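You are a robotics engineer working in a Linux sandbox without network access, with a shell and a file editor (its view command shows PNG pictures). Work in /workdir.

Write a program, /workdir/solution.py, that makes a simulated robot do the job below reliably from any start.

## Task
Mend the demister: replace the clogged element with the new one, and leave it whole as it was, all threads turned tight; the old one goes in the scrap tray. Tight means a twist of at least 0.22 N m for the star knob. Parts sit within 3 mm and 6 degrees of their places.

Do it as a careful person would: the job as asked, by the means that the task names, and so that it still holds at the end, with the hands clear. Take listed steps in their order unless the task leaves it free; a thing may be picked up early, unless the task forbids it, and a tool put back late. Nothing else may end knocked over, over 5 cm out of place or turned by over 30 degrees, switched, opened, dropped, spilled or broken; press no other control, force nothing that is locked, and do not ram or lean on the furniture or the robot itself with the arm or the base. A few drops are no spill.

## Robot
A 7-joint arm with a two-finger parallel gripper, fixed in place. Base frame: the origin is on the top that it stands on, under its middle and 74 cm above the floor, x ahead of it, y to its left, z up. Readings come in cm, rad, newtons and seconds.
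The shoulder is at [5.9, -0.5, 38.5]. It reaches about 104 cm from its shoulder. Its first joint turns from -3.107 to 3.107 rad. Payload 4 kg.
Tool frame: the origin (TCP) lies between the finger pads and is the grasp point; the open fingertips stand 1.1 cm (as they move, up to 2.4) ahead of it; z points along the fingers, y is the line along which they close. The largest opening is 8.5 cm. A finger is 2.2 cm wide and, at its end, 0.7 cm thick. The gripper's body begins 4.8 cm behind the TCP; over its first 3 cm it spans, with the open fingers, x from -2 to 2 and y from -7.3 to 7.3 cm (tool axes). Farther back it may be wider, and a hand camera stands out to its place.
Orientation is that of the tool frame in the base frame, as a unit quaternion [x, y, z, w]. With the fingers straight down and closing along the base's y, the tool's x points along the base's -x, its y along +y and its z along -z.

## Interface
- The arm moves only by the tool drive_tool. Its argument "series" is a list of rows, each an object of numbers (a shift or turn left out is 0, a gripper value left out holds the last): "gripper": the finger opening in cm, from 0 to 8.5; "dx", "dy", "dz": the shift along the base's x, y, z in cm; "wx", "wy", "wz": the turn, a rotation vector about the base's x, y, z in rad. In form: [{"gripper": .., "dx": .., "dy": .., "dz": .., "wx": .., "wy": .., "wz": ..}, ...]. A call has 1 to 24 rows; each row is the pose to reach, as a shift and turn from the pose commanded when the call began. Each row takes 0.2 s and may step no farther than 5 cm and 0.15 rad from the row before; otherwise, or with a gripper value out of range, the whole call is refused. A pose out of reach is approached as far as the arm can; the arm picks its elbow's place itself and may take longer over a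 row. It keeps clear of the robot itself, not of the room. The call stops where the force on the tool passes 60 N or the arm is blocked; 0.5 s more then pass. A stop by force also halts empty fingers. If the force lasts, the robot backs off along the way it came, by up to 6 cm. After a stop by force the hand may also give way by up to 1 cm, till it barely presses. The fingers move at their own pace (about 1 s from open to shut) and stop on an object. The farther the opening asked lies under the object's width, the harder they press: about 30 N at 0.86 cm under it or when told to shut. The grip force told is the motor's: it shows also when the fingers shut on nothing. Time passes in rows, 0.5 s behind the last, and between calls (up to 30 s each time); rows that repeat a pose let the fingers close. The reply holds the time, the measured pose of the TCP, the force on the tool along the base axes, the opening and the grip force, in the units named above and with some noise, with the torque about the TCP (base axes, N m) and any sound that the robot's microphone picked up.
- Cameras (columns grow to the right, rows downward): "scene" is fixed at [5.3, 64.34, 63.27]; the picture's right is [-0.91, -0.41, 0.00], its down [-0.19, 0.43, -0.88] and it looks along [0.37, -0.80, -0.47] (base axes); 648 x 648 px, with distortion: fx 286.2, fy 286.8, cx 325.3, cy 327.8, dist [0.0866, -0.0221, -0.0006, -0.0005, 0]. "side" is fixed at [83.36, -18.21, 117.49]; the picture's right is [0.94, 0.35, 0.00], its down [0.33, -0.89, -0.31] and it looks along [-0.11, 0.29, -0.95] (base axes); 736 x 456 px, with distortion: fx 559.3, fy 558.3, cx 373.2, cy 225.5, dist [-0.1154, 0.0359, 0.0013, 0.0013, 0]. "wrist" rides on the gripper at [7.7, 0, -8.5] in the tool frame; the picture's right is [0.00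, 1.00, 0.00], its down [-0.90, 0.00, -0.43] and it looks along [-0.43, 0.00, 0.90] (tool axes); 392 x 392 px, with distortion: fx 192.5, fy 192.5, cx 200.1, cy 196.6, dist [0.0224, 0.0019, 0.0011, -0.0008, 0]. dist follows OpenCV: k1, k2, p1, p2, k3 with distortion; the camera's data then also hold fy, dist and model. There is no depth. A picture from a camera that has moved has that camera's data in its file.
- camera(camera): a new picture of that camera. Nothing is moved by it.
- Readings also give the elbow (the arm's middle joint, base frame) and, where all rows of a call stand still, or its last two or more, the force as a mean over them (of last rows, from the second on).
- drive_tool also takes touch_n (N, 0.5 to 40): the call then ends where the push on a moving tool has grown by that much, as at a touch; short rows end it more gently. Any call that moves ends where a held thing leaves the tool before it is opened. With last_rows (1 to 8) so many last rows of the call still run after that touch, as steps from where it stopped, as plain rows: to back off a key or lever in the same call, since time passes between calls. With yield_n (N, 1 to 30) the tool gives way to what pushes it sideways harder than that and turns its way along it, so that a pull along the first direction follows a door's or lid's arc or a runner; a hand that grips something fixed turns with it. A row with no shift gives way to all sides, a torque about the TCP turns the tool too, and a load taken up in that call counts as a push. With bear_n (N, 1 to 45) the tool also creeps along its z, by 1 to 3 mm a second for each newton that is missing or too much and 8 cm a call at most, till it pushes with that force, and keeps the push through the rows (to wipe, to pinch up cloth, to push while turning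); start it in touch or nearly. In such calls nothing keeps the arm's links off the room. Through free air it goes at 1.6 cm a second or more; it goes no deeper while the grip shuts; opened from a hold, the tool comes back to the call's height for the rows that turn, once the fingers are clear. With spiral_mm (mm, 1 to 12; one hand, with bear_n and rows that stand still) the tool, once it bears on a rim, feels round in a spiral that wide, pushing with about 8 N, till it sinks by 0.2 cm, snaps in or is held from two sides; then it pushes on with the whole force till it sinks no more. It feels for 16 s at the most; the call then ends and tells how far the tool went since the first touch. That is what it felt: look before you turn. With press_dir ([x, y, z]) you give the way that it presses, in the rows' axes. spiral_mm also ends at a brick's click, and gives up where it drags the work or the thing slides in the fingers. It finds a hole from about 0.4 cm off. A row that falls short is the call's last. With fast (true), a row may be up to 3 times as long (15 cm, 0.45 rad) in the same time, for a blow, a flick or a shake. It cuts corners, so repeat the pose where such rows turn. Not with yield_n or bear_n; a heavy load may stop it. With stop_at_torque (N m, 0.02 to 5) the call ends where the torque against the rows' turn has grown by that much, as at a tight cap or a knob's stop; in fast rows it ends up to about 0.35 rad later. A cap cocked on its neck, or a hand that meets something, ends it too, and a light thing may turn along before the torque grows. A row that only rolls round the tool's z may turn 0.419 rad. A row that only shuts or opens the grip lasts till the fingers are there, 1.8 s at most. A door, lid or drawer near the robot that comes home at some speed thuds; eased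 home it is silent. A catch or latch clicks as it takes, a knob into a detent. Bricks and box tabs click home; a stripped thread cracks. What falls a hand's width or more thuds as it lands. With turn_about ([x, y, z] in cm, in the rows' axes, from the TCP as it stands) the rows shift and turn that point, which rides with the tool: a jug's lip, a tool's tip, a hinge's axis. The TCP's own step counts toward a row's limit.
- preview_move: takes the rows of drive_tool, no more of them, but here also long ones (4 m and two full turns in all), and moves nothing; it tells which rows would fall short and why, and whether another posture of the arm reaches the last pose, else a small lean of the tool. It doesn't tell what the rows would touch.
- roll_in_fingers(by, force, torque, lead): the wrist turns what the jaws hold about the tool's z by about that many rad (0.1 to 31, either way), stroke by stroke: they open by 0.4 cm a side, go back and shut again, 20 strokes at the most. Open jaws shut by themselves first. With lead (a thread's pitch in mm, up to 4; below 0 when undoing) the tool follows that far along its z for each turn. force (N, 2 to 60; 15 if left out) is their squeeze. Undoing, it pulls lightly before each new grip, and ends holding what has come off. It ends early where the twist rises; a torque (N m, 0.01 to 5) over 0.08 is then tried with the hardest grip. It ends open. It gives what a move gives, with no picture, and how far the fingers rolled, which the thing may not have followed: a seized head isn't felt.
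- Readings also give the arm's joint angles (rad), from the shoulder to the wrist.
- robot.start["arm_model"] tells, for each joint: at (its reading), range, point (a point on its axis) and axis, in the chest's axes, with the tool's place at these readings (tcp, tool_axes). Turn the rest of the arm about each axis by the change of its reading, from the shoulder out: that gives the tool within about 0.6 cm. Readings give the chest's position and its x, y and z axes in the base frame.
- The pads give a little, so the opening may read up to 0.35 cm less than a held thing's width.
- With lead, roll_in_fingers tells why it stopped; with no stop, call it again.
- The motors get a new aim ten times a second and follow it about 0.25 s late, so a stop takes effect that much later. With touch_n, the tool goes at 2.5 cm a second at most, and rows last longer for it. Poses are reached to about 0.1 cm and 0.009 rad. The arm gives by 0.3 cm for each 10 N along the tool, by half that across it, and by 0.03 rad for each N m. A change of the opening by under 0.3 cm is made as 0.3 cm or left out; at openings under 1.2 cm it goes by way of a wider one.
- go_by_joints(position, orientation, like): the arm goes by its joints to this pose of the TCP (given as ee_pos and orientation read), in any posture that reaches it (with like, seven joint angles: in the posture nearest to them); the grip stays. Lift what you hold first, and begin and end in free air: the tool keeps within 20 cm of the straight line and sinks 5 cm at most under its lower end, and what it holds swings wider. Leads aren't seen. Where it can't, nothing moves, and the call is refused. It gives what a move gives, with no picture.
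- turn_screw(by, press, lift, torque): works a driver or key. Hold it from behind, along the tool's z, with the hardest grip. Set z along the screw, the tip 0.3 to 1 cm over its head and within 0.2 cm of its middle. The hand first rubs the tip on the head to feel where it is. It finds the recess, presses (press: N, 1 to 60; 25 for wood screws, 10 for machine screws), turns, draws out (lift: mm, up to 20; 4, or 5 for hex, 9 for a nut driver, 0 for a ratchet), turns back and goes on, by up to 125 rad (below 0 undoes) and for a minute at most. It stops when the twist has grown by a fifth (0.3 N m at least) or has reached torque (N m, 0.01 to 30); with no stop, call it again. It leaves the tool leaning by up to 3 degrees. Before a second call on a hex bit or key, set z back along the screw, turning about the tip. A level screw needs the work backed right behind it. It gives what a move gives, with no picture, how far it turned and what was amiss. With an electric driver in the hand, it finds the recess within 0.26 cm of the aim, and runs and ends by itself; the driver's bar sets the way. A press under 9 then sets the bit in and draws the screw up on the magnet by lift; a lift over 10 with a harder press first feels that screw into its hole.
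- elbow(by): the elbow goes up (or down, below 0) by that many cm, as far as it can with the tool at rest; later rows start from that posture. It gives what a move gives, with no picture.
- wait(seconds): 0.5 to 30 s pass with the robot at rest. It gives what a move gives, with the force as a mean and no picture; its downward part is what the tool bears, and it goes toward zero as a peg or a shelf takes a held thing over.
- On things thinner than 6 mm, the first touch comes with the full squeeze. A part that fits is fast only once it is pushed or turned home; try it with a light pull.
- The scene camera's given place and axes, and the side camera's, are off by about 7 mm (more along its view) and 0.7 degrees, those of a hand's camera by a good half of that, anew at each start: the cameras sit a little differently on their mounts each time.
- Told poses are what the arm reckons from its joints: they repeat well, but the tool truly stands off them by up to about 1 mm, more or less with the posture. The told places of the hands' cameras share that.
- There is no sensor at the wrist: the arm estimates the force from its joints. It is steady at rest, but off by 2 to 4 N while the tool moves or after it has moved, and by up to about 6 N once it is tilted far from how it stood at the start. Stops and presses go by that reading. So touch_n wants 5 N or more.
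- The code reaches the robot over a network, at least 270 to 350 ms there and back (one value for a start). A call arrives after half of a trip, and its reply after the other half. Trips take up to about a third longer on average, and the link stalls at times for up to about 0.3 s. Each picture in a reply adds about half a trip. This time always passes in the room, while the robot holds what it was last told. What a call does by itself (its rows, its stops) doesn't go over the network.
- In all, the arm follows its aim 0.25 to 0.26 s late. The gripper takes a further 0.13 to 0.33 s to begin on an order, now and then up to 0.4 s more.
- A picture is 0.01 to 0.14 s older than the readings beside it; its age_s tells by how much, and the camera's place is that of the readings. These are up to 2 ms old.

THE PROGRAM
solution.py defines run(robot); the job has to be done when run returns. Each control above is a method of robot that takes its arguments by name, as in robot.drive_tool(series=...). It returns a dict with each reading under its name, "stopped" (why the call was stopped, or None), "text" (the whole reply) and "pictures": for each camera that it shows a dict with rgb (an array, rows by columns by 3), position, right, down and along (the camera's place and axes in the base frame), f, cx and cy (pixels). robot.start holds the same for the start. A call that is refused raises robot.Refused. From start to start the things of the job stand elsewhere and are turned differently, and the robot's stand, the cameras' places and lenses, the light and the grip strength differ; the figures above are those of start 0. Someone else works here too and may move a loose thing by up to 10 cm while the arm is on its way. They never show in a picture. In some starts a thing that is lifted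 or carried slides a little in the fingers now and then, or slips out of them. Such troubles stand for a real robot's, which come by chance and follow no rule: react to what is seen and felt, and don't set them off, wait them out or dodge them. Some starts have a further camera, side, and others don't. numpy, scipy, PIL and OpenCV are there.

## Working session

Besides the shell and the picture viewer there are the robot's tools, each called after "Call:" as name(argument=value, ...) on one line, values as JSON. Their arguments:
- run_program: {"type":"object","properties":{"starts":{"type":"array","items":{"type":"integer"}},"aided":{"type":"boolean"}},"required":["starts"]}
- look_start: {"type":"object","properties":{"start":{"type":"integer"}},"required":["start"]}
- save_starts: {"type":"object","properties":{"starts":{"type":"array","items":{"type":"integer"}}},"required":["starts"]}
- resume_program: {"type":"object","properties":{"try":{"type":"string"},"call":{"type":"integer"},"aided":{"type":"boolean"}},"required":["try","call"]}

Start 0 reads:
t: 0.0
ee_pos: [44.68, -21.55, 38.17]
orientation: [0.0, 1.0, 0.0, 0.001]
wrist_force: [0.0, 0.0, 0.0]
wrist_torque: [-0.01, 0.01, 0.02]
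finger_gap: 8.52
grasp_force: 0.0
joint angles: [-0.171, 0.358, 0.485, 1.531, -0.171, 1.295, -2.464]
elbow: [20.69, -3.21, 77.8]
chest position: [0.0, 0.0, 38.45]
chest axes: [[1.0, 0.0, 0.0], [0.0, 1.0, 0.0], [0.0, 0.0, 1.0]]
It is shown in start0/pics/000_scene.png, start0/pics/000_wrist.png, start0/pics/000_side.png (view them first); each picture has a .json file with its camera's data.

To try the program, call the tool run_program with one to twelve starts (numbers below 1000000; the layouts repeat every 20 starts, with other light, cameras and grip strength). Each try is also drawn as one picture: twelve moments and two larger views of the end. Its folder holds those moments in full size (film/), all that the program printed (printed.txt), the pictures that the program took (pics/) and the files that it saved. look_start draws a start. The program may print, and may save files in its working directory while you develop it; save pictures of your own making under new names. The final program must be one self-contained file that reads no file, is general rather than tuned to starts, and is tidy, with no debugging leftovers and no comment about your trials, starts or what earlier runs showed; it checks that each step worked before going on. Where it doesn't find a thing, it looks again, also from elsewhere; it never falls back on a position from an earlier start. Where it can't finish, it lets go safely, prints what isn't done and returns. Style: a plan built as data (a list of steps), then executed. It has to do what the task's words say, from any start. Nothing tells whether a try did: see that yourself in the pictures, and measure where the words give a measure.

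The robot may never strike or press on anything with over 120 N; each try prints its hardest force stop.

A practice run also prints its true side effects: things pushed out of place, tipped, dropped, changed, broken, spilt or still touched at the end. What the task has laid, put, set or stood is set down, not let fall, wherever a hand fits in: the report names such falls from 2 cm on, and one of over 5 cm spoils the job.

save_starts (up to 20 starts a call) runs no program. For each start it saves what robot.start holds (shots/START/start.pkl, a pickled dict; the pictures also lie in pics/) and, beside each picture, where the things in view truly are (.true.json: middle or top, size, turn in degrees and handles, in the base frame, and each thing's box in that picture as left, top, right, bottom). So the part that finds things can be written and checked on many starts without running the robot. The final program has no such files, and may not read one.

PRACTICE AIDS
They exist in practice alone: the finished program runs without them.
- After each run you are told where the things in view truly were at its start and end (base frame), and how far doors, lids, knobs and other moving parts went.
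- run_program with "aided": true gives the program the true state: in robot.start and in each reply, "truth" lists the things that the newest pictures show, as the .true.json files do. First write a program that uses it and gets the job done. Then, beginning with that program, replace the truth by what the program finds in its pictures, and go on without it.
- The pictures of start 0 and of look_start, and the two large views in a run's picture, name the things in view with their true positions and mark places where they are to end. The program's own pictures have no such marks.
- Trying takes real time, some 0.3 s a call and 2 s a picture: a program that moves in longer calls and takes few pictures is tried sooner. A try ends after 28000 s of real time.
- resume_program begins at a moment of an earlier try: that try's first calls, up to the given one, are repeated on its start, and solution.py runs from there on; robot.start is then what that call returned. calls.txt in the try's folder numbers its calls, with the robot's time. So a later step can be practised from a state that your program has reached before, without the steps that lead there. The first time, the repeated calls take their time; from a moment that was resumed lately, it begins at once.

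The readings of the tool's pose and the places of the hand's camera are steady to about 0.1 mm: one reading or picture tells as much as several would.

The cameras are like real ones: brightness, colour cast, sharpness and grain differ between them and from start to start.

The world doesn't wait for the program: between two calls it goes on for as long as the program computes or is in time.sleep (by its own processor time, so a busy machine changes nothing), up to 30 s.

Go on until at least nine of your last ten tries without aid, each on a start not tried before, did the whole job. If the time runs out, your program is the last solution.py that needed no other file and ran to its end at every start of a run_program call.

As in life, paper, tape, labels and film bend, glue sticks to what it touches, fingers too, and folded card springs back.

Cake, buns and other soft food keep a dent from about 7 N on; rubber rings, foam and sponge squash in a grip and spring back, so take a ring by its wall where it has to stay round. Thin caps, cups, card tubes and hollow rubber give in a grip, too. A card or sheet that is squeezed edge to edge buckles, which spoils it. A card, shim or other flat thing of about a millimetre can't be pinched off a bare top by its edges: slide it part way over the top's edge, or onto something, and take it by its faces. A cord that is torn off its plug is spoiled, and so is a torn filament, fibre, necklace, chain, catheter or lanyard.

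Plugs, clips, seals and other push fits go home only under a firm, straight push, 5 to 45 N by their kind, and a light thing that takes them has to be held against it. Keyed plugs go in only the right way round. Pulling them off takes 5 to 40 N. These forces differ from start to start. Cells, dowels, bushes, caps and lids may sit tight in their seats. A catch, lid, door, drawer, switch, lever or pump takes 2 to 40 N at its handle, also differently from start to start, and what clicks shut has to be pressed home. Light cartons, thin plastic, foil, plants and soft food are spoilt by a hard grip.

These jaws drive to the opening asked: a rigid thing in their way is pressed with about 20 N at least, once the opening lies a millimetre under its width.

```bash
cd /workdir; ls -laR . | head -50; cat start0/pics/*.json; nproc; python3 -V
```

```text
.:
total 16
drwxr-xr-x  4 agent agent 4096 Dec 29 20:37 .
drwxr-xr-x 22 root  root  4096 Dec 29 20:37 ..
drwxr-xr-x  2 agent agent 4096 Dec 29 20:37 pics
drwxr-xr-x  3 agent agent 4096 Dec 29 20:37 start0

./pics:
total 8
drwxr-xr-x 2 agent agent 4096 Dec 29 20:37 .
drwxr-xr-x 4 agent agent 4096 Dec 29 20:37 ..

./start0:
total 12
drwxr-xr-x 3 agent agent 4096 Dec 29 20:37 .
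drwxr-xr-x 4 agent agent 4096 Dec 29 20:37 ..
drwxr-xr-x 2 agent agent 4096 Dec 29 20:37 pics

./start0/pics:
total 976
drwxr-xr-x 2 agent agent   4096 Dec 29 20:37 .
drwxr-xr-x 3 agent agent   4096 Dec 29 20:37 ..
-rw-r--r-- 1 agent agent    274 Jan  1  1970 000_scene.json
-rw-r--r-- 1 agent agent 410527 Jan  1  1970 000_scene.png
-rw-r--r-- 1 agent agent    272 Jan  1  1970 000_side.json
-rw-r--r-- 1 agent agent 376549 Jan  1  1970 000_side.png
-rw-r--r-- 1 agent agent    272 Jan  1  1970 000_wrist.json
-rw-r--r-- 1 agent agent 185841 Jan  1  1970 000_wrist.png
{"position": [5.3, 64.34, 63.27], "right": [-0.9099, -0.4148, 0.0], "down": [-0.1949, 0.4275, -0.8828], "along": [0.3661, -0.8033, -0.4698], "f": 286.2, "cx": 325.3, "cy": 327.8, "fy": 286.8, "dist": [0.0866, -0.0221, -0.0006, -0.0005, 0], "model": "radial", "age_s": 0.027}{"position": [83.36, -18.21, 117.49], "right": [0.9365, 0.3506, 0.0], "down": [0.3336, -0.891, -0.3079], "along": [-0.108, 0.2884, -0.9514], "f": 559.3, "cx": 373.2, "cy": 225.5, "fy": 558.3, "dist": [-0.1154, 0.0359, 0.0013, 0.0013, 0], "model": "radial", "age_s": 0.041}{"position": [36.99, -21.55, 46.71], "right": [0.0025, 1.0, -0.0011], "down": [0.9018, -0.0018, 0.4322], "along": [0.4322, -0.002, -0.9018], "f": 192.5, "cx": 200.1, "cy": 196.6, "fy": 192.5, "dist": [0.0224, 0.0019, 0.0011, -0.0008, 0], "model": "radial", "age_s": 0.025}2
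Python 3.13.15
```

View /workdir/start0/pics/000_scene.png

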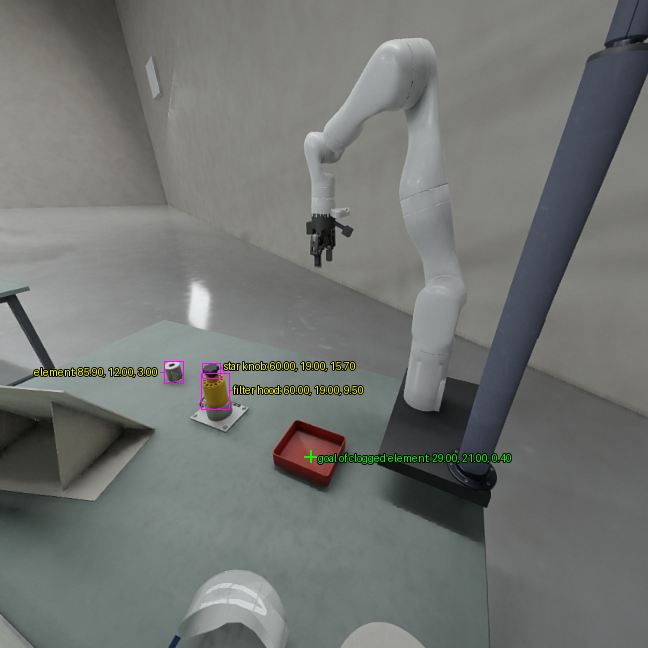

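View /workdir/start0/pics/000_wrist.png

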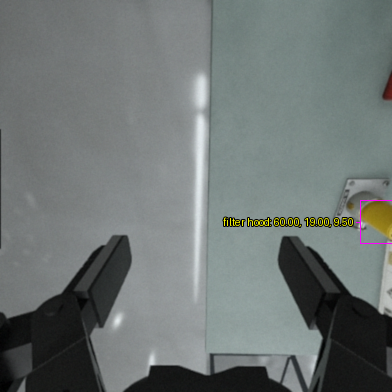

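View /workdir/start0/pics/000_side.png

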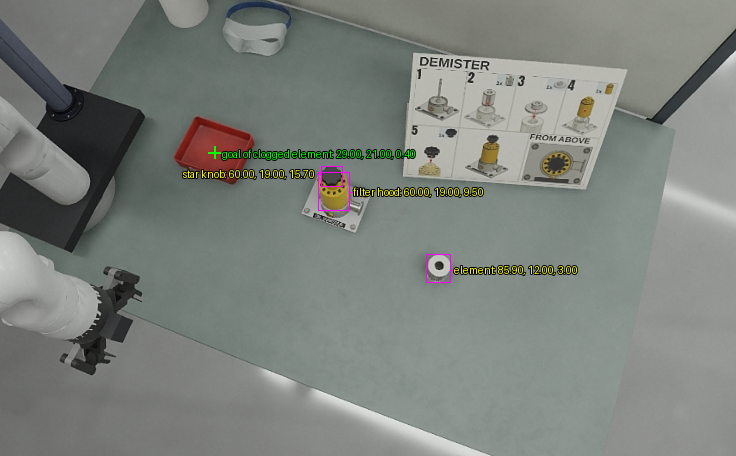

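Call:
save_starts(starts=[0,1,2,3,4,5,6,7,8,9,10,11,12,13,14,15,16,17,18,19])

```text
shots/0: start.pkl, pics/000_scene.true.json, pics/000_wrist.true.json, pics/000_side.true.json
shots/1: start.pkl, pics/000_scene.true.json, pics/000_wrist.true.json, pics/000_side.true.json
shots/2: start.pkl, pics/000_scene.true.json, pics/000_wrist.true.json, pics/000_side.true.json
shots/3: start.pkl, pics/000_scene.true.json, pics/000_wrist.true.json, pics/000_side.true.json
shots/4: start.pkl, pics/000_scene.true.json, pics/000_wrist.true.json, pics/000_side.true.json
shots/5: start.pkl, pics/000_scene.true.json, pics/000_wrist.true.json, pics/000_side.true.json
shots/6: start.pkl, pics/000_scene.true.json, pics/000_wrist.true.json, pics/000_side.true.json
shots/7: start.pkl, pics/000_scene.true.json, pics/000_wrist.true.json, pics/000_side.true.json
shots/8: start.pkl, pics/000_scene.true.json, pics/000_wrist.true.json, pics/000_side.true.json
shots/9: start.pkl, pics/000_scene.true.json, pics/000_wrist.true.json, pics/000_side.true.json
shots/10: start.pkl, pics/000_scene.true.json, pics/000_wrist.true.json, pics/000_side.true.json
shots/11: start.pkl, pics/000_scene.true.json, pics/000_wrist.true.json, pics/000_side.true.json
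shots/12: start.pkl, pics/000_scene.true.json, pics/000_wrist.true.json, pics/000_side.true.json
shots/13: start.pkl, pics/000_scene.true.json, pics/000_wrist.true.json, pics/000_side.true.json
shots/14: start.pkl, pics/000_scene.true.json, pics/000_wrist.true.json, pics/000_side.true.json
shots/15: start.pkl, pics/000_scene.true.json, pics/000_wrist.true.json, pics/000_side.true.json
shots/16: start.pkl, pics/000_scene.true.json, pics/000_wrist.true.json, pics/000_side.true.json
shots/17: start.pkl, pics/000_scene.true.json, pics/000_wrist.true.json, pics/000_side.true.json
shots/18: start.pkl, pics/000_scene.true.json, pics/000_wrist.true.json, pics/000_side.true.json
shots/19: start.pkl, pics/000_scene.true.json, pics/000_wrist.true.json, pics/000_side.true.json
```

```bash
cd /workdir; python3 -c "
from PIL import Image
im=Image.open('start0/pics/000_side.png').crop((395,45,635,195)).resize((1440,900),Image.LANCZOS); im.save('/tmp/card.png')"; ls -R shots | head -30
```

```text
shots:
0
1
10
11
12
13
14
15
16
17
18
19
2
3
4
5
6
7
8
9

shots/0:
pics
start.pkl

shots/0/pics:
000_scene.json
000_scene.png
000_scene.true.json
```

View /tmp/card.png

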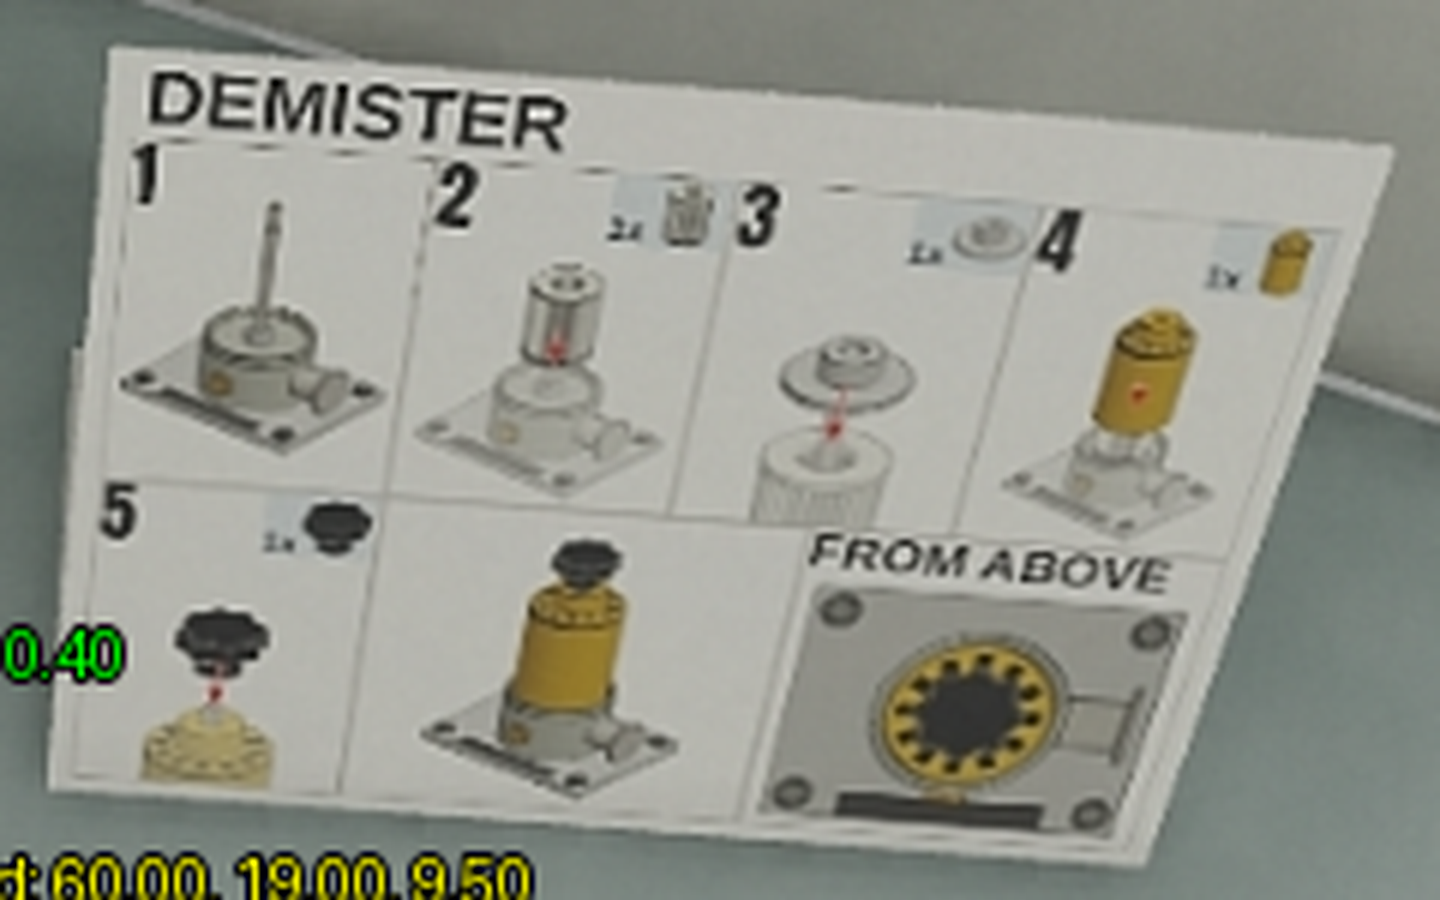

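```bash
cd /workdir; cat shots/0/pics/*.true.json; echo; python3 -c "
import pickle,json,glob
for s in range(20):
    d=pickle.load(open(f'shots/{s}/start.pkl','rb'))
    if s==0:
        for k,v in d.items():
            if k!='pictures': print(k,v)
        for k,v in d['pictures'].items(): print(k,{a:(b if a!='rgb' else b.shape) for a,b in v.items()})
    print(s,d['ee_pos'],d['orientation'],list(d['pictures']), [p['rgb'].shape for p in d['pictures'].values()])
"
```

```text
{"time_s": 0.0, "things": [{"name": "element", "centre": [85.9, 12.0, 3.0], "size": [4.6, 4.6, 6.0], "yaw": 29.0, "tilt": 0, "foot_top_z": [0.0, 6.0], "box": [164, 361, 183, 383]}, {"name": "filter hood", "centre": [60.0, 19.0, 9.5], "size": [6.0, 6.0, 9.7], "yaw": 0.0, "tilt": 0, "foot_top_z": [4.6, 14.3], "box": [201, 373, 229, 409]}, {"name": "star knob", "centre": [60.0, 19.0, 15.7], "size": [4.2, 4.2, 2.7], "yaw": 0.0, "tilt": 0, "foot_top_z": [14.3, 17.0], "box": [202, 363, 220, 378]}, {"name": "scrap tray", "top": [29.0, 21.0, 0.4], "size": [14.0, 11.0], "yaw": 0.0}]}{"time_s": 0.0, "things": [{"name": "element", "centre": [85.9, 12.0, 3.0], "size": [4.6, 4.6, 6.0], "yaw": 29.0, "tilt": 0, "foot_top_z": [0.0, 6.0], "box": [426, 254, 450, 282]}, {"name": "filter hood", "centre": [60.0, 19.0, 9.5], "size": [6.0, 6.0, 9.7], "yaw": 0.0, "tilt": 0, "foot_top_z": [4.6, 14.3], "box": [318, 172, 349, 210]}, {"name": "star knob", "centre": [60.0, 19.0, 15.7], "size": [4.2, 4.2, 2.7], "yaw": 0.0, "tilt": 0, "foot_top_z": [14.3, 17.0], "box": [321, 166, 342, 186]}, {"name": "scrap tray", "top": [29.0, 21.0, 0.4], "size": [14.0, 11.0], "yaw": 0.0}]}{"time_s": 0.0, "things": [{"name": "element", "centre": [85.9, 12.0, 3.0], "size": [4.6, 4.6, 6.0], "yaw": 29.0, "tilt": 0, "foot_top_z": [0.0, 6.0]}, {"name":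 "filter hood", "centre": [60.0, 19.0, 9.5], "size": [6.0, 6.0, 9.7], "yaw": 0.0, "tilt": 0, "foot_top_z": [4.6, 14.3], "box": [360, 200, 399, 243]}, {"name": "star knob", "centre": [60.0, 19.0, 15.7], "size": [4.2, 4.2, 2.7], "yaw": 0.0, "tilt": 0, "foot_top_z": [14.3, 17.0]}, {"name": "scrap tray", "top": [29.0, 21.0, 0.4], "size": [14.0, 11.0], "yaw": 0.0}]}
stopped None
text t: 0.0
ee_pos: [44.68, -21.55, 38.17]
orientation: [0.0, 1.0, 0.0, 0.001]
wrist_force: [0.0, 0.0, 0.0]
wrist_torque: [-0.01, 0.01, 0.02]
finger_gap: 8.52
grasp_force: 0.0
joint angles: [-0.171, 0.358, 0.485, 1.531, -0.171, 1.295, -2.464]
elbow: [20.69, -3.21, 77.8]
chest position: [0.0, 0.0, 38.45]
chest axes: [[1.0, 0.0, 0.0], [0.0, 1.0, 0.0], [0.0, 0.0, 1.0]]
t 0.0
ee_pos [44.68, -21.55, 38.17]
orientation [0.0, 1.0, 0.0, 0.001]
wrist_force [0.0, 0.0, 0.0]
wrist_torque [-0.01, 0.01, 0.02]
finger_gap 8.52
grasp_force 0.0
joint angles [-0.171, 0.358, 0.485, 1.531, -0.171, 1.295, -2.464]
elbow [20.69, -3.21, 77.8]
chest position [0.0, 0.0, 38.45]
chest axes [[1.0, 0.0, 0.0], [0.0, 1.0, 0.0], [0.0, 0.0, 1.0]]
arm_model {'at': [-0.17157, 0.35779, 0.48485, 1.531, -0.17139, 1.29434, -2.46528], 'range': [[-3.05433, 3.05433], [-2.19911, 2.19911], [-3.05433, 3.05433], [0.03491, 2.53073], [-3.05433, 3.05433], [-2.04204, 2.04204], [-3.05433, 3.05433]], 'point': [[6.0, 0.0, -12.83], [5.91, -0.53, 0.0], [13.06, -2.42, 19.71], [20.69, -3.17, 39.31], [36.7, -15.22, 33.53], [44.65, -21.59, 30.64], [44.68, -21.57, 13.9]], 'axis': [[0.0, 0.0, 1.0], [0.1708, 0.9853, 0.0], [-0.3451, 0.0598, -0.9367], [0.5812, 0.7972, -0.1632], [-0.7501, 0.6026, 0.2724], [0.6265, 0.7795, 0.0008], [-0.0009, -0.0003, 1.0]], 'slides': [False, False, False, False, False, False, False], 'tcp': [44.69, -21.56, -0.31], 'tool_axes': [[-1.0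, 0.0006, -0.0009], [0.0006, 1.0, 0.0003], [0.0009, 0.0003, -1.0]]}
scene {'position': array([ 5.3 , 64.34, 63.27]), 'right': array([-0.9099, -0.4148,  0.    ]), 'down': array([-0.1949,  0.4275, -0.8828]), 'along': array([ 0.3661, -0.8033, -0.4698]), 'f': 286.2, 'cx': 325.3, 'cy': 327.8, 'fy': 286.8, 'dist': array([ 0.0866, -0.0221, -0.0006, -0.0005,  0.    ]), 'model': 'radial', 'age_s': 0.027, 'rgb': (648, 648, 3)}
wrist {'position': array([ 36.99, -21.55,  46.71]), 'right': array([ 0.0025,  1.    , -0.0011]), 'down': array([ 0.9018, -0.0018,  0.4322]), 'along': array([ 0.4322, -0.002 , -0.9018]), 'f': 192.5, 'cx': 200.1, 'cy': 196.6, 'fy': 192.5, 'dist': array([ 0.0224,  0.0019,  0.0011, -0.0008,  0.    ]), 'model': 'radial', 'age_s': 0.025, 'rgb': (392, 392, 3)}
side {'position': array([ 83.36, -18.21, 117.49]), 'right': array([0.9365, 0.3506, 0.    ]), 'down': array([ 0.3336, -0.891 , -0.3079]), 'along': array([-0.108 ,  0.2884, -0.9514]), 'f': 559.3, 'cx': 373.2, 'cy': 225.5, 'fy': 558.3, 'dist': array([-0.1154,  0.0359,  0.0013,  0.0013,  0.    ]), 'model': 'radial', 'age_s': 0.041, 'rgb': (456, 736, 3)}
0 [44.68, -21.55, 38.17] [0.0, 1.0, 0.0, 0.001] ['scene', 'wrist', 'side'] [(648, 648, 3), (392, 392, 3), (456, 736, 3)]
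1 [15.58, 43.21, 43.71] [0.0, 1.0, -0.001, 0.0] ['scene', 'wrist', 'side'] [(648, 648, 3), (392, 392, 3), (456, 736, 3)]
2 [44.9, -9.88, 40.21] [0.0, 1.0, -0.001, 0.0] ['scene', 'wrist', 'side'] [(648, 648, 3), (392, 392, 3), (456, 736, 3)]
3 [53.39, -10.14, 37.58] [0.0, 1.0, 0.0, 0.0] ['scene', 'wrist', 'side'] [(648, 648, 3), (392, 392, 3), (456, 736, 3)]
4 [45.89, 3.55, 37.9] [0.001, 1.0, 0.0, 0.001] ['scene', 'wrist', 'side'] [(648, 648, 3), (392, 392, 3), (456, 736, 3)]
5 [17.96, 42.32, 39.19] [0.0, 1.0, 0.0, 0.0] ['scene', 'wrist', 'side'] [(648, 648, 3), (392, 392, 3), (456, 736, 3)]
6 [31.16, 33.79, 43.29] [0.0, 1.0, 0.0, 0.0] ['scene', 'wrist', 'side'] [(648, 648, 3), (392, 392, 3), (456, 736, 3)]
7 [40.61, 10.62, 45.48] [0.0, 1.0, 0.0, 0.0] ['scene', 'wrist', 'side'] [(648, 648, 3), (392, 392, 3), (456, 736, 3)]
8 [15.86, 43.1, 38.16] [0.0, 1.0, 0.001, 0.001] ['scene', 'wrist', 'side'] [(648, 648, 3), (392, 392, 3), (456, 736, 3)]
9 [48.0, -3.74, 37.12] [0.0, 1.0, 0.0, 0.0] ['scene', 'wrist', 'side'] [(648, 648, 3), (392, 392, 3), (456, 736, 3)]
10 [45.37, 26.67, 39.36] [0.0, 1.0, 0.001, 0.0] ['scene', 'wrist', 'side'] [(648, 648, 3), (392, 392, 3), (456, 736, 3)]
11 [13.78, -43.86, 35.09] [0.001, 1.0, 0.0, 0.0] ['scene', 'wrist', 'side'] [(648, 648, 3), (392, 392, 3), (456, 736, 3)]
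12 [44.12, 20.35, 36.97] [0.0, 1.0, 0.0, 0.0] ['scene', 'wrist', 'side'] [(648, 648, 3), (392, 392, 3), (456, 736, 3)]
13 [42.76, 16.84, 39.9] [0.0, 1.0, 0.0, 0.0] ['scene', 'wrist', 'side'] [(648, 648, 3), (392, 392, 3), (456, 736, 3)]
14 [28.13, 38.06, 43.73] [0.001, 1.0, 0.001, -0.001] ['scene', 'wrist', 'side'] [(648, 648, 3), (392, 392, 3), (456, 736, 3)]
15 [44.8, 29.1, 42.32] [0.0, 1.0, 0.001, 0.0] ['scene', 'wrist', 'side'] [(648, 648, 3), (392, 392, 3), (456, 736, 3)]
16 [49.99, 7.08, 36.56] [0.0, 1.0, 0.0, 0.0] ['scene', 'wrist', 'side'] [(648, 648, 3), (392, 392, 3), (456, 736, 3)]
17 [48.16, -2.36, 44.46] [0.0, 1.0, 0.0, 0.001] ['scene', 'wrist', 'side'] [(648, 648, 3), (392, 392, 3), (456, 736, 3)]
18 [22.36, 40.18, 34.69] [0.0, 1.0, 0.001, 0.001] ['scene', 'wrist', 'side'] [(648, 648, 3), (392, 392, 3), (456, 736, 3)]
19 [23.39, 39.62, 36.36] [0.0, 1.0, 0.001, 0.001] ['scene', 'wrist', 'side'] [(648, 648, 3), (392, 392, 3), (456, 736, 3)]
```

```bash
cd /workdir; python3 -c "
import pickle,json,glob
import numpy as np
from PIL import Image
for s in range(20):
    d=pickle.load(open(f'shots/{s}/start.pkl','rb'))
    T={}
    for f in glob.glob(f'shots/{s}/pics/*.true.json'):
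        for t in json.load(open(f))['things']: T[t['name']]=t
    print(s,d['pictures']['scene']['position'],d['pictures']['side']['position'],d['chest position'])
    for n,t in T.items(): print('    ',n,t.get('centre',t.get('top')),t['size'],t['yaw'],t.get('foot_top_z'))
for cam,sz in (('side',(736,456)),('scene',(648,648))):
  n=6
  for k in range(0,20,n):
    W=Image.new('RGB',(sz[0]*3,sz[1]*2))
    for i in range(n):
        if k+i<20:
            d=pickle.load(open(f'shots/{k+i}/start.pkl','rb'))
            W.paste(Image.fromarray(d['pictures'][cam]['rgb']),((i%3)*sz[0],(i//3)*sz[1]))
    W.save(f'/tmp/{cam}_{k}.png')
"
```

```text
0 [ 5.3  64.34 63.27] [ 83.36 -18.21 117.49] [0.0, 0.0, 38.45]
     element [85.9, 12.0, 3.0] [4.6, 4.6, 6.0] 29.0 [0.0, 6.0]
     filter hood [60.0, 19.0, 9.5] [6.0, 6.0, 9.7] 0.0 [4.6, 14.3]
     star knob [60.0, 19.0, 15.7] [4.2, 4.2, 2.7] 0.0 [14.3, 17.0]
     scrap tray [29.0, 21.0, 0.4] [14.0, 11.0] 0.0 None
1 [ 40.12 -49.33  79.21] [ 23.6   70.47 113.37] [-0.01, -0.0, 38.47]
     element [17.1, 42.4, 3.0] [4.6, 4.6, 6.0] 43.0 [0.0, 6.0]
     filter hood [34.6, 29.0, 9.5] [6.0, 6.0, 9.7] -135.0 [4.6, 14.3]
     star knob [34.6, 29.0, 15.7] [4.2, 4.2, 2.7] -135.0 [14.3, 17.0]
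     scrap tray [58.0, 49.5, 0.4] [14.0, 11.0] -135.0 None
2 [  5.28 -64.56  79.03] [ 66.02  -3.78 114.26] [0.02, 0.02, 38.48]
     element [77.4, 10.0, 3.0] [4.6, 4.6, 6.0] 1.0 [0.0, 6.0]
     filter hood [60.0, 24.0, 9.5] [6.0, 6.0, 9.7] 0.0 [4.6, 14.3]
     star knob [60.0, 24.0, 15.7] [4.2, 4.2, 2.7] 0.0 [14.3, 17.0]
     scrap tray [29.0, 26.0, 0.4] [14.0, 11.0] 0.0 None
3 [ 22.03 -64.43  79.07] [ 62.58 -13.93 116.07] [0.0, -0.01, 38.48]
     element [57.4, 7.8, 3.0] [4.6, 4.6, 6.0] -117.0 [0.0, 6.0]
     filter hood [55.0, 29.0, 9.5] [6.0, 6.0, 9.7] 0.0 [4.6, 14.3]
     star knob [55.0, 29.0, 15.7] [4.2, 4.2, 2.7] 0.0 [14.3, 17.0]
     scrap tray [24.0, 31.0, 0.4] [14.0, 11.0] 0.0 None
4 [22.35 64.45 63.16] [ 69.85  36.94 113.13] [0.0, -0.02, 38.49]
     element [65.2, 34.5, 3.0] [4.6, 4.6, 6.0] 176.0 [0.0, 6.0]
     filter hood [60.0, 24.0, 9.5] [6.0, 6.0, 9.7] 0.0 [4.6, 14.3]
     star knob [60.0, 24.0, 15.7] [4.2, 4.2, 2.7] 0.0 [14.3, 17.0]
     scrap tray [29.0, 26.0, 0.4] [14.0, 11.0] 0.0 None
5 [ 22.01 -49.38  63.13] [ 46.87 -12.96 106.14] [-0.0, -0.0, 38.48]
     element [77.7, 25.6, 3.0] [4.6, 4.6, 6.0] -81.0 [0.0, 6.0]
     filter hood [55.0, 24.0, 9.5] [6.0, 6.0, 9.7] 0.0 [4.6, 14.3]
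     star knob [55.0, 24.0, 15.7] [4.2, 4.2, 2.7] 0.0 [14.3, 17.0]
     scrap tray [24.0, 26.0, 2.0] [15.0, 12.0, 4.0] 0.0 [0.0, 4.0]
     safety goggles [19.0, 61.0, 3.7] [16.4, 15.9, 7.6] 12.0 [-0.1, 7.6]
     kitchen roll [-2.0, 61.0, 11.5] [11.2, 11.2, 23.0] 0.0 [0.0, 23.0]
6 [ 40.21 -64.41  79.13] [ 61.63  -7.39 106.29] [0.0, 0.0, 38.48]
     element [75.8, 17.7, 3.0] [4.6, 4.6, 6.0] 112.0 [0.0, 6.0]
     filter hood [60.0, 29.0, 9.5] [6.0, 6.0, 9.7] 0.0 [4.6, 14.3]
     star knob [60.0, 29.0, 15.7] [4.2, 4.2, 2.7] 0.0 [14.3, 17.0]
     scrap tray [29.0, 31.0, 2.0] [15.0, 12.0, 4.0] 0.0 [0.0, 4.0]
7 [ 39.88 -64.28  63.29] [ 46.38 -18.48 114.93] [-0.02, -0.01, 38.48]
     element [49.9, 13.7, 3.0] [4.6, 4.6, 6.0] -13.0 [0.0, 6.0]
     filter hood [50.0, 29.0, 9.5] [6.0, 6.0, 9.7] 0.0 [4.6, 14.3]
     star knob [50.0, 29.0, 15.7] [4.2, 4.2, 2.7] 0.0 [14.3, 17.0]
     scrap tray [19.0, 31.0, 0.4] [14.0, 11.0] 0.0 None
8 [ 39.84 -64.32  79.25] [ 79.39  -6.48 111.9 ] [-0.0, -0.0, 38.48]
     element [62.0, 33.6, 3.0] [4.6, 4.6, 6.0] 114.0 [0.0, 6.0]
     filter hood [50.0, 29.0, 9.5] [6.0, 6.0, 9.7] 0.0 [4.6, 14.3]
     star knob [50.0, 29.0, 15.7] [4.2, 4.2, 2.7] 0.0 [14.3, 17.0]
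     scrap tray [19.0, 31.0, 2.0] [15.0, 12.0, 4.0] 0.0 [0.0, 4.0]
     safety goggles [14.0, 66.0, 3.7] [16.4, 15.9, 7.6] 12.0 [-0.1, 7.6]
     kitchen roll [-7.0, 66.0, 11.5] [11.2, 11.2, 23.0] 0.0 [0.0, 23.0]
9 [ 39.77 -64.28  79.33] [ 57.56  -6.21 104.33] [-0.01, 0.0, 38.46]
     element [64.6, 29.7, 3.0] [4.6, 4.6, 6.0] 144.0 [0.0, 6.0]
     filter hood [40.0, 29.0, 9.5] [6.0, 6.0, 9.7] 0.0 [4.6, 14.3]
     star knob [40.0, 29.0, 15.7] [4.2, 4.2, 2.7] 0.0 [14.3, 17.0]
     scrap tray [9.0, 31.0, 0.4] [14.0, 11.0] 0.0 None
10 [ 5.26 64.41 79.15] [ 75.86   1.38 120.72] [0.02, 0.01, 38.45]
     element [65.5, 3.5, 3.0] [4.6, 4.6, 6.0] 176.0 [0.0, 6.0]
     filter hood [60.0, 24.0, 9.5] [6.0, 6.0, 9.7] 0.0 [4.6, 14.3]
     star knob [60.0, 24.0, 15.7] [4.2, 4.2, 2.7] 0.0 [14.3, 17.0]
     scrap tray [29.0, 26.0, 2.0] [15.0, 12.0, 4.0] 0.0 [0.0, 4.0]
11 [39.51 64.37 79.45] [-21.24 -46.21 116.3 ] [0.01, -0.01, 38.47]
     element [-1.0, -77.3, 3.0] [4.6, 4.6, 6.0] 59.0 [0.0, 6.0]
     filter hood [19.0, -60.0, 9.5] [6.0, 6.0, 9.7] -90.0 [4.6, 14.3]
     star knob [19.0, -60.0, 15.7] [4.2, 4.2, 2.7] -90.0 [14.3, 17.0]
     scrap tray [21.0, -29.0, 2.0] [15.0, 12.0, 4.0] -90.0 [0.0, 4.0]
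12 [  4.92 -64.24  79.39] [ 56.81  -5.74 115.19] [0.0, 0.0, 38.48]
     element [46.1, 15.8, 3.0] [4.6, 4.6, 6.0] -153.0 [0.0, 6.0]
     filter hood [55.0, 24.0, 9.5] [6.0, 6.0, 9.7] 0.0 [4.6, 14.3]
     star knob [55.0, 24.0, 15.7] [4.2, 4.2, 2.7] 0.0 [14.3, 17.0]
     scrap tray [24.0, 26.0, 2.0] [15.0, 12.0, 4.0] 0.0 [0.0, 4.0]
13 [ 22.24 -64.26  63.4 ] [ 66.01 -12.43 118.11] [-0.0, 0.0, 38.46]
     element [72.7, 13.5, 3.0] [4.6, 4.6, 6.0] -115.0 [0.0, 6.0]
     filter hood [60.0, 24.0, 9.5] [6.0, 6.0, 9.7] 0.0 [4.6, 14.3]
     star knob [60.0, 24.0, 15.7] [4.2, 4.2, 2.7] 0.0 [14.3, 17.0]
     scrap tray [29.0, 26.0, 2.0] [15.0, 12.0, 4.0] 0.0 [0.0, 4.0]
14 [ 22.1  -49.36  79.16] [ 63.48   1.29 113.97] [-0.01, -0.01, 38.48]
     element [70.1, 34.8, 3.0] [4.6, 4.6, 6.0] 56.0 [0.0, 6.0]
     filter hood [55.0, 29.0, 9.5] [6.0, 6.0, 9.7] 0.0 [4.6, 14.3]
     star knob [55.0, 29.0, 15.7] [4.2, 4.2, 2.7] 0.0 [14.3, 17.0]
     scrap tray [24.0, 31.0, 2.0] [15.0, 12.0, 4.0] 0.0 [0.0, 4.0]
15 [  5.48 -49.44  63.31] [ 74.85   9.47 118.01] [-0.01, -0.01, 38.49]
     element [52.8, 39.0, 3.0] [4.6, 4.6, 6.0] 92.0 [0.0, 6.0]
     filter hood [55.0, 24.0, 9.5] [6.0, 6.0, 9.7] 0.0 [4.6, 14.3]
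     star knob [55.0, 24.0, 15.7] [4.2, 4.2, 2.7] 0.0 [14.3, 17.0]
     scrap tray [24.0, 26.0, 0.4] [14.0, 11.0] 0.0 None
16 [  5.17 -64.45  79.08] [ 85.69   7.13 109.5 ] [0.01, -0.02, 38.48]
     element [68.1, 28.6, 3.0] [4.6, 4.6, 6.0] -36.0 [0.0, 6.0]
     filter hood [55.0, 29.0, 9.5] [6.0, 6.0, 9.7] 0.0 [4.6, 14.3]
     star knob [55.0, 29.0, 15.7] [4.2, 4.2, 2.7] 0.0 [14.3, 17.0]
     scrap tray [24.0, 31.0, 0.4] [14.0, 11.0] 0.0 None
17 [ 22.06 -64.22  79.43] [ 73.21  22.77 116.35] [0.02, -0.0, 38.48]
     element [66.0, 25.5, 3.0] [4.6, 4.6, 6.0] -11.0 [0.0, 6.0]
     filter hood [55.0, 24.0, 9.5] [6.0, 6.0, 9.7] 0.0 [4.6, 14.3]
     star knob [55.0, 24.0, 15.7] [4.2, 4.2, 2.7] 0.0 [14.3, 17.0]
     scrap tray [24.0, 26.0, 0.4] [14.0, 11.0] 0.0 None
18 [ 22.05 -49.23  63.38] [ 79.15  24.43 119.43] [0.0, 0.01, 38.48]
     element [78.9, 28.4, 3.0] [4.6, 4.6, 6.0] 97.0 [0.0, 6.0]
     filter hood [60.0, 24.0, 9.5] [6.0, 6.0, 9.7] 0.0 [4.6, 14.3]
     star knob [60.0, 24.0, 15.7] [4.2, 4.2, 2.7] 0.0 [14.3, 17.0]
     scrap tray [29.0, 26.0, 2.0] [15.0, 12.0, 4.0] 0.0 [0.0, 4.0]
     safety goggles [24.0, 61.0, 3.7] [16.4, 15.9, 7.6] 12.0 [-0.1, 7.6]
     kitchen roll [3.0, 61.0, 11.5] [11.2, 11.2, 23.0] 0.0 [0.0, 23.0]
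19 [ 22.13 -64.31  63.23] [ -9.53  34.23 111.02] [0.02, 0.0, 38.48]
     element [34.5, 39.0, 3.0] [4.6, 4.6, 6.0] -164.0 [0.0, 6.0]
     filter hood [24.0, 35.0, 9.5] [6.0, 6.0, 9.7] -90.0 [4.6, 14.3]
     star knob [24.0, 35.0, 15.7] [4.2, 4.2, 2.7] -90.0 [14.3, 17.0]
     scrap tray [26.0, 66.0, 2.0] [15.0, 12.0, 4.0] -90.0 [0.0, 4.0]
```

View /tmp/side_0.png

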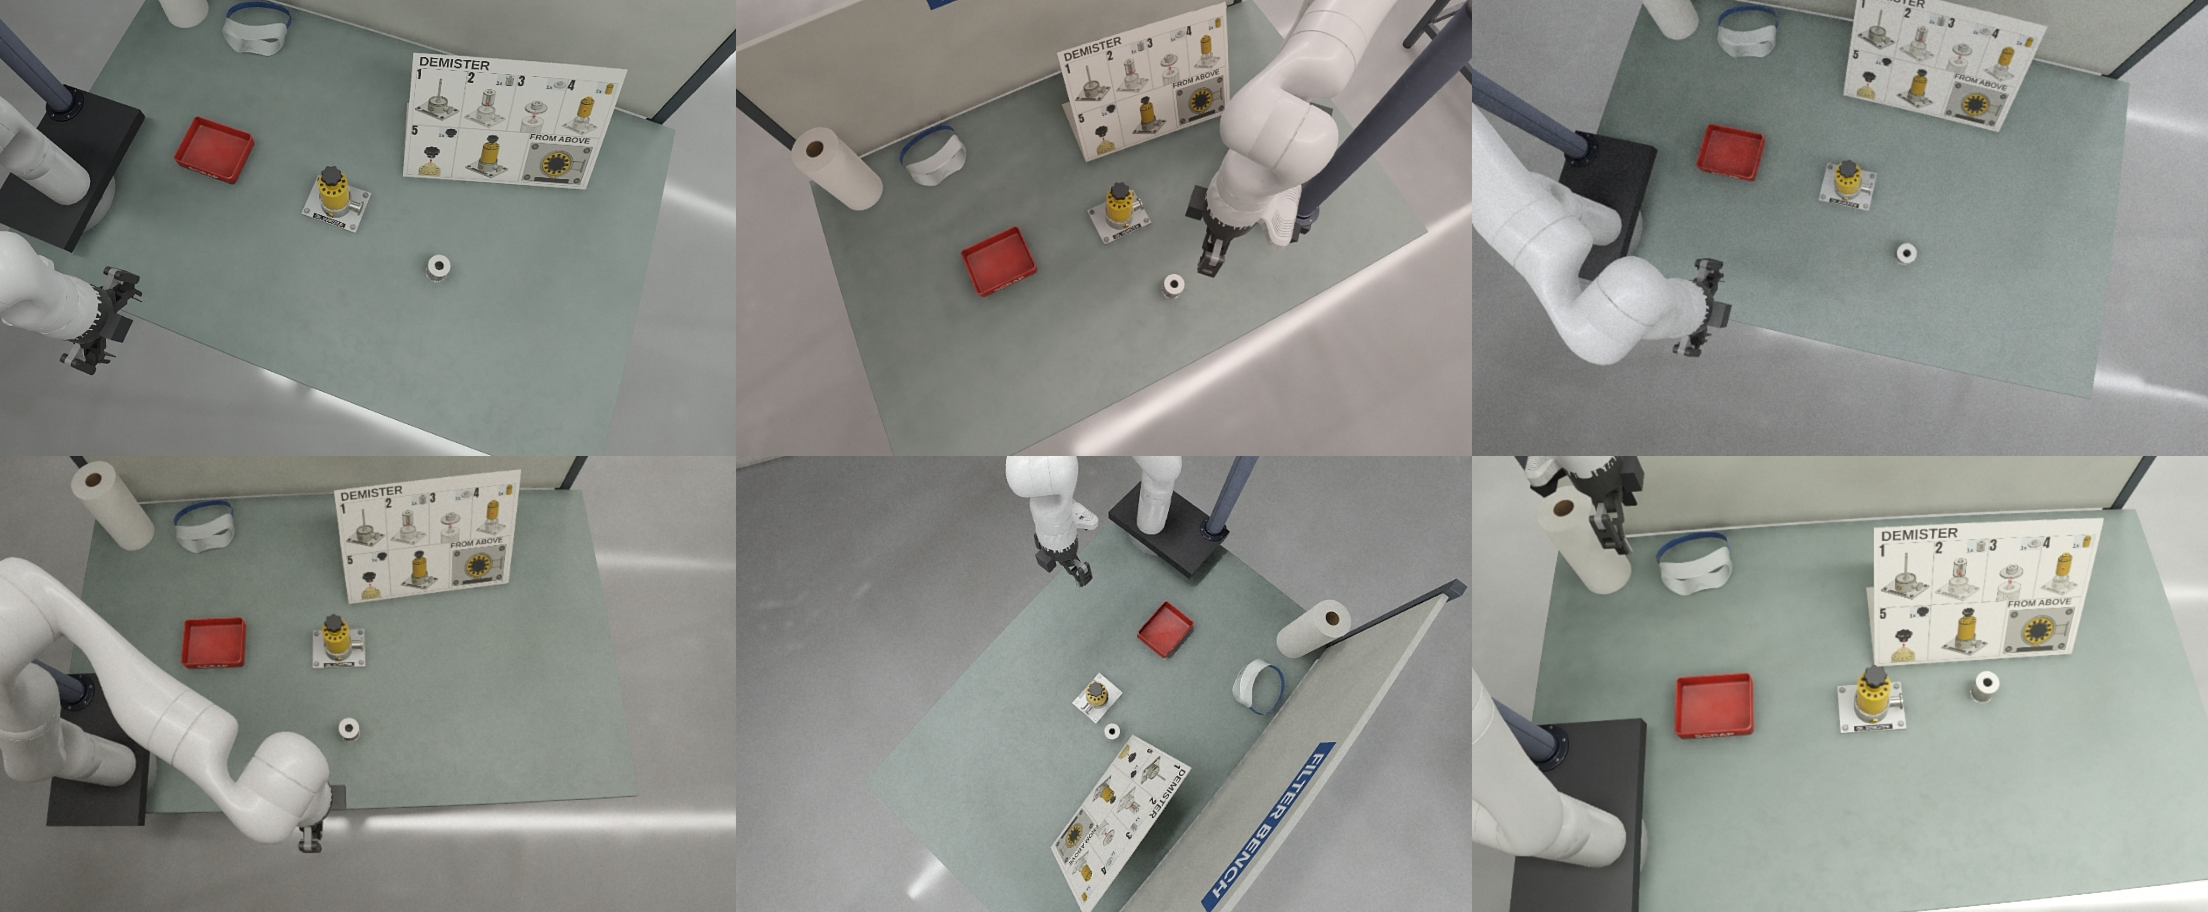

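View /tmp/scene_0.png

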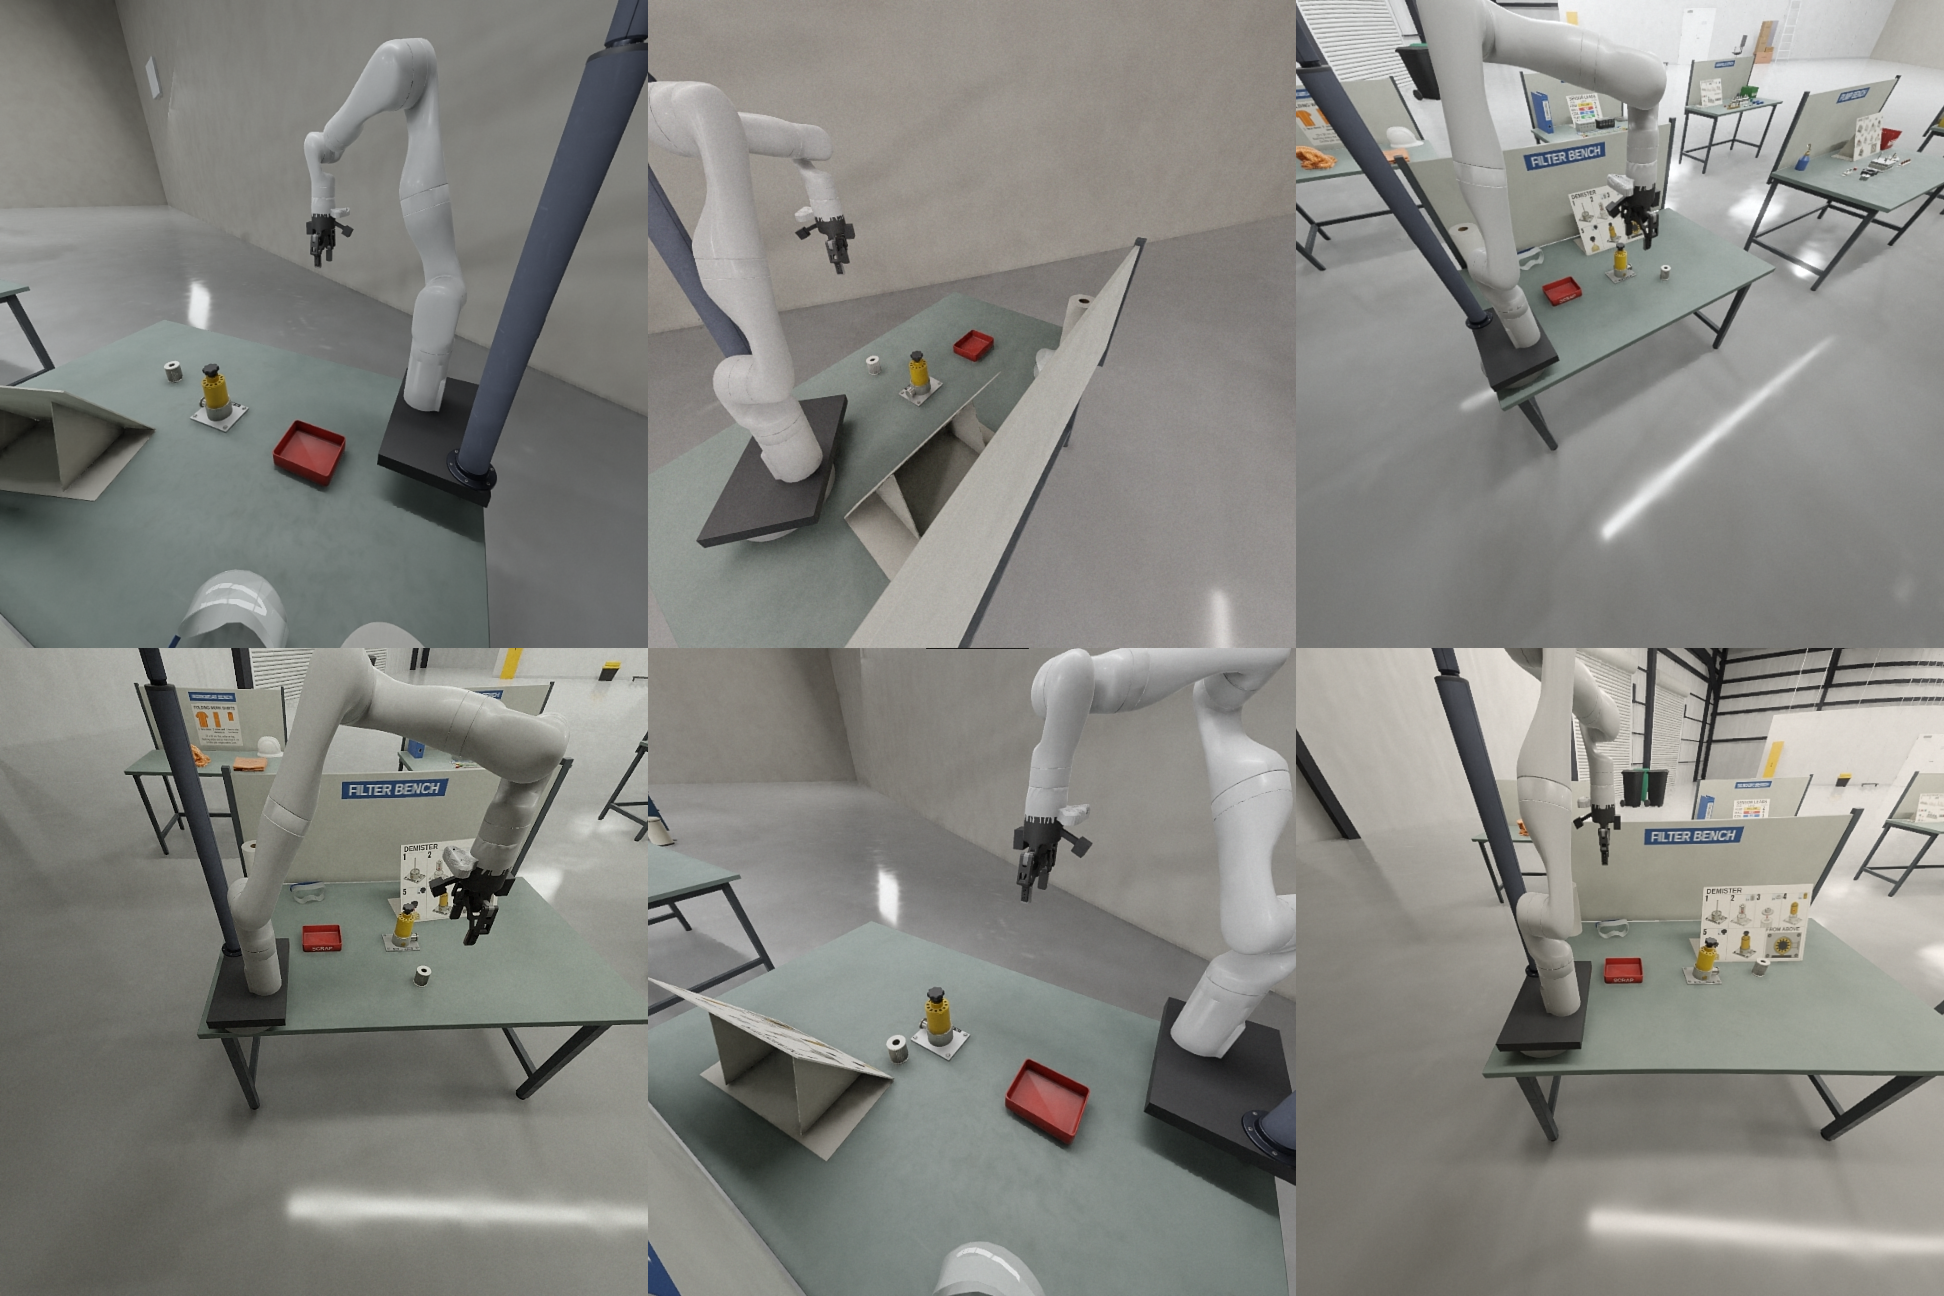

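```bash
cd /workdir; python3 -c "
import pickle
from PIL import Image, ImageDraw
sz=(552,342)
W=Image.new('RGB',(sz[0]*4,sz[1]*4))
for i in range(14):
    d=pickle.load(open(f'shots/{6+i}/start.pkl','rb'))
    im=Image.fromarray(d['pictures']['side']['rgb']).resize(sz); ImageDraw.Draw(im).text((5,5),str(6+i),fill=(255,0,0))
    W.paste(im,((i%4)*sz[0],(i//4)*sz[1]))
W.save('/tmp/side_rest.png')
"
```

```text
(no output)
```

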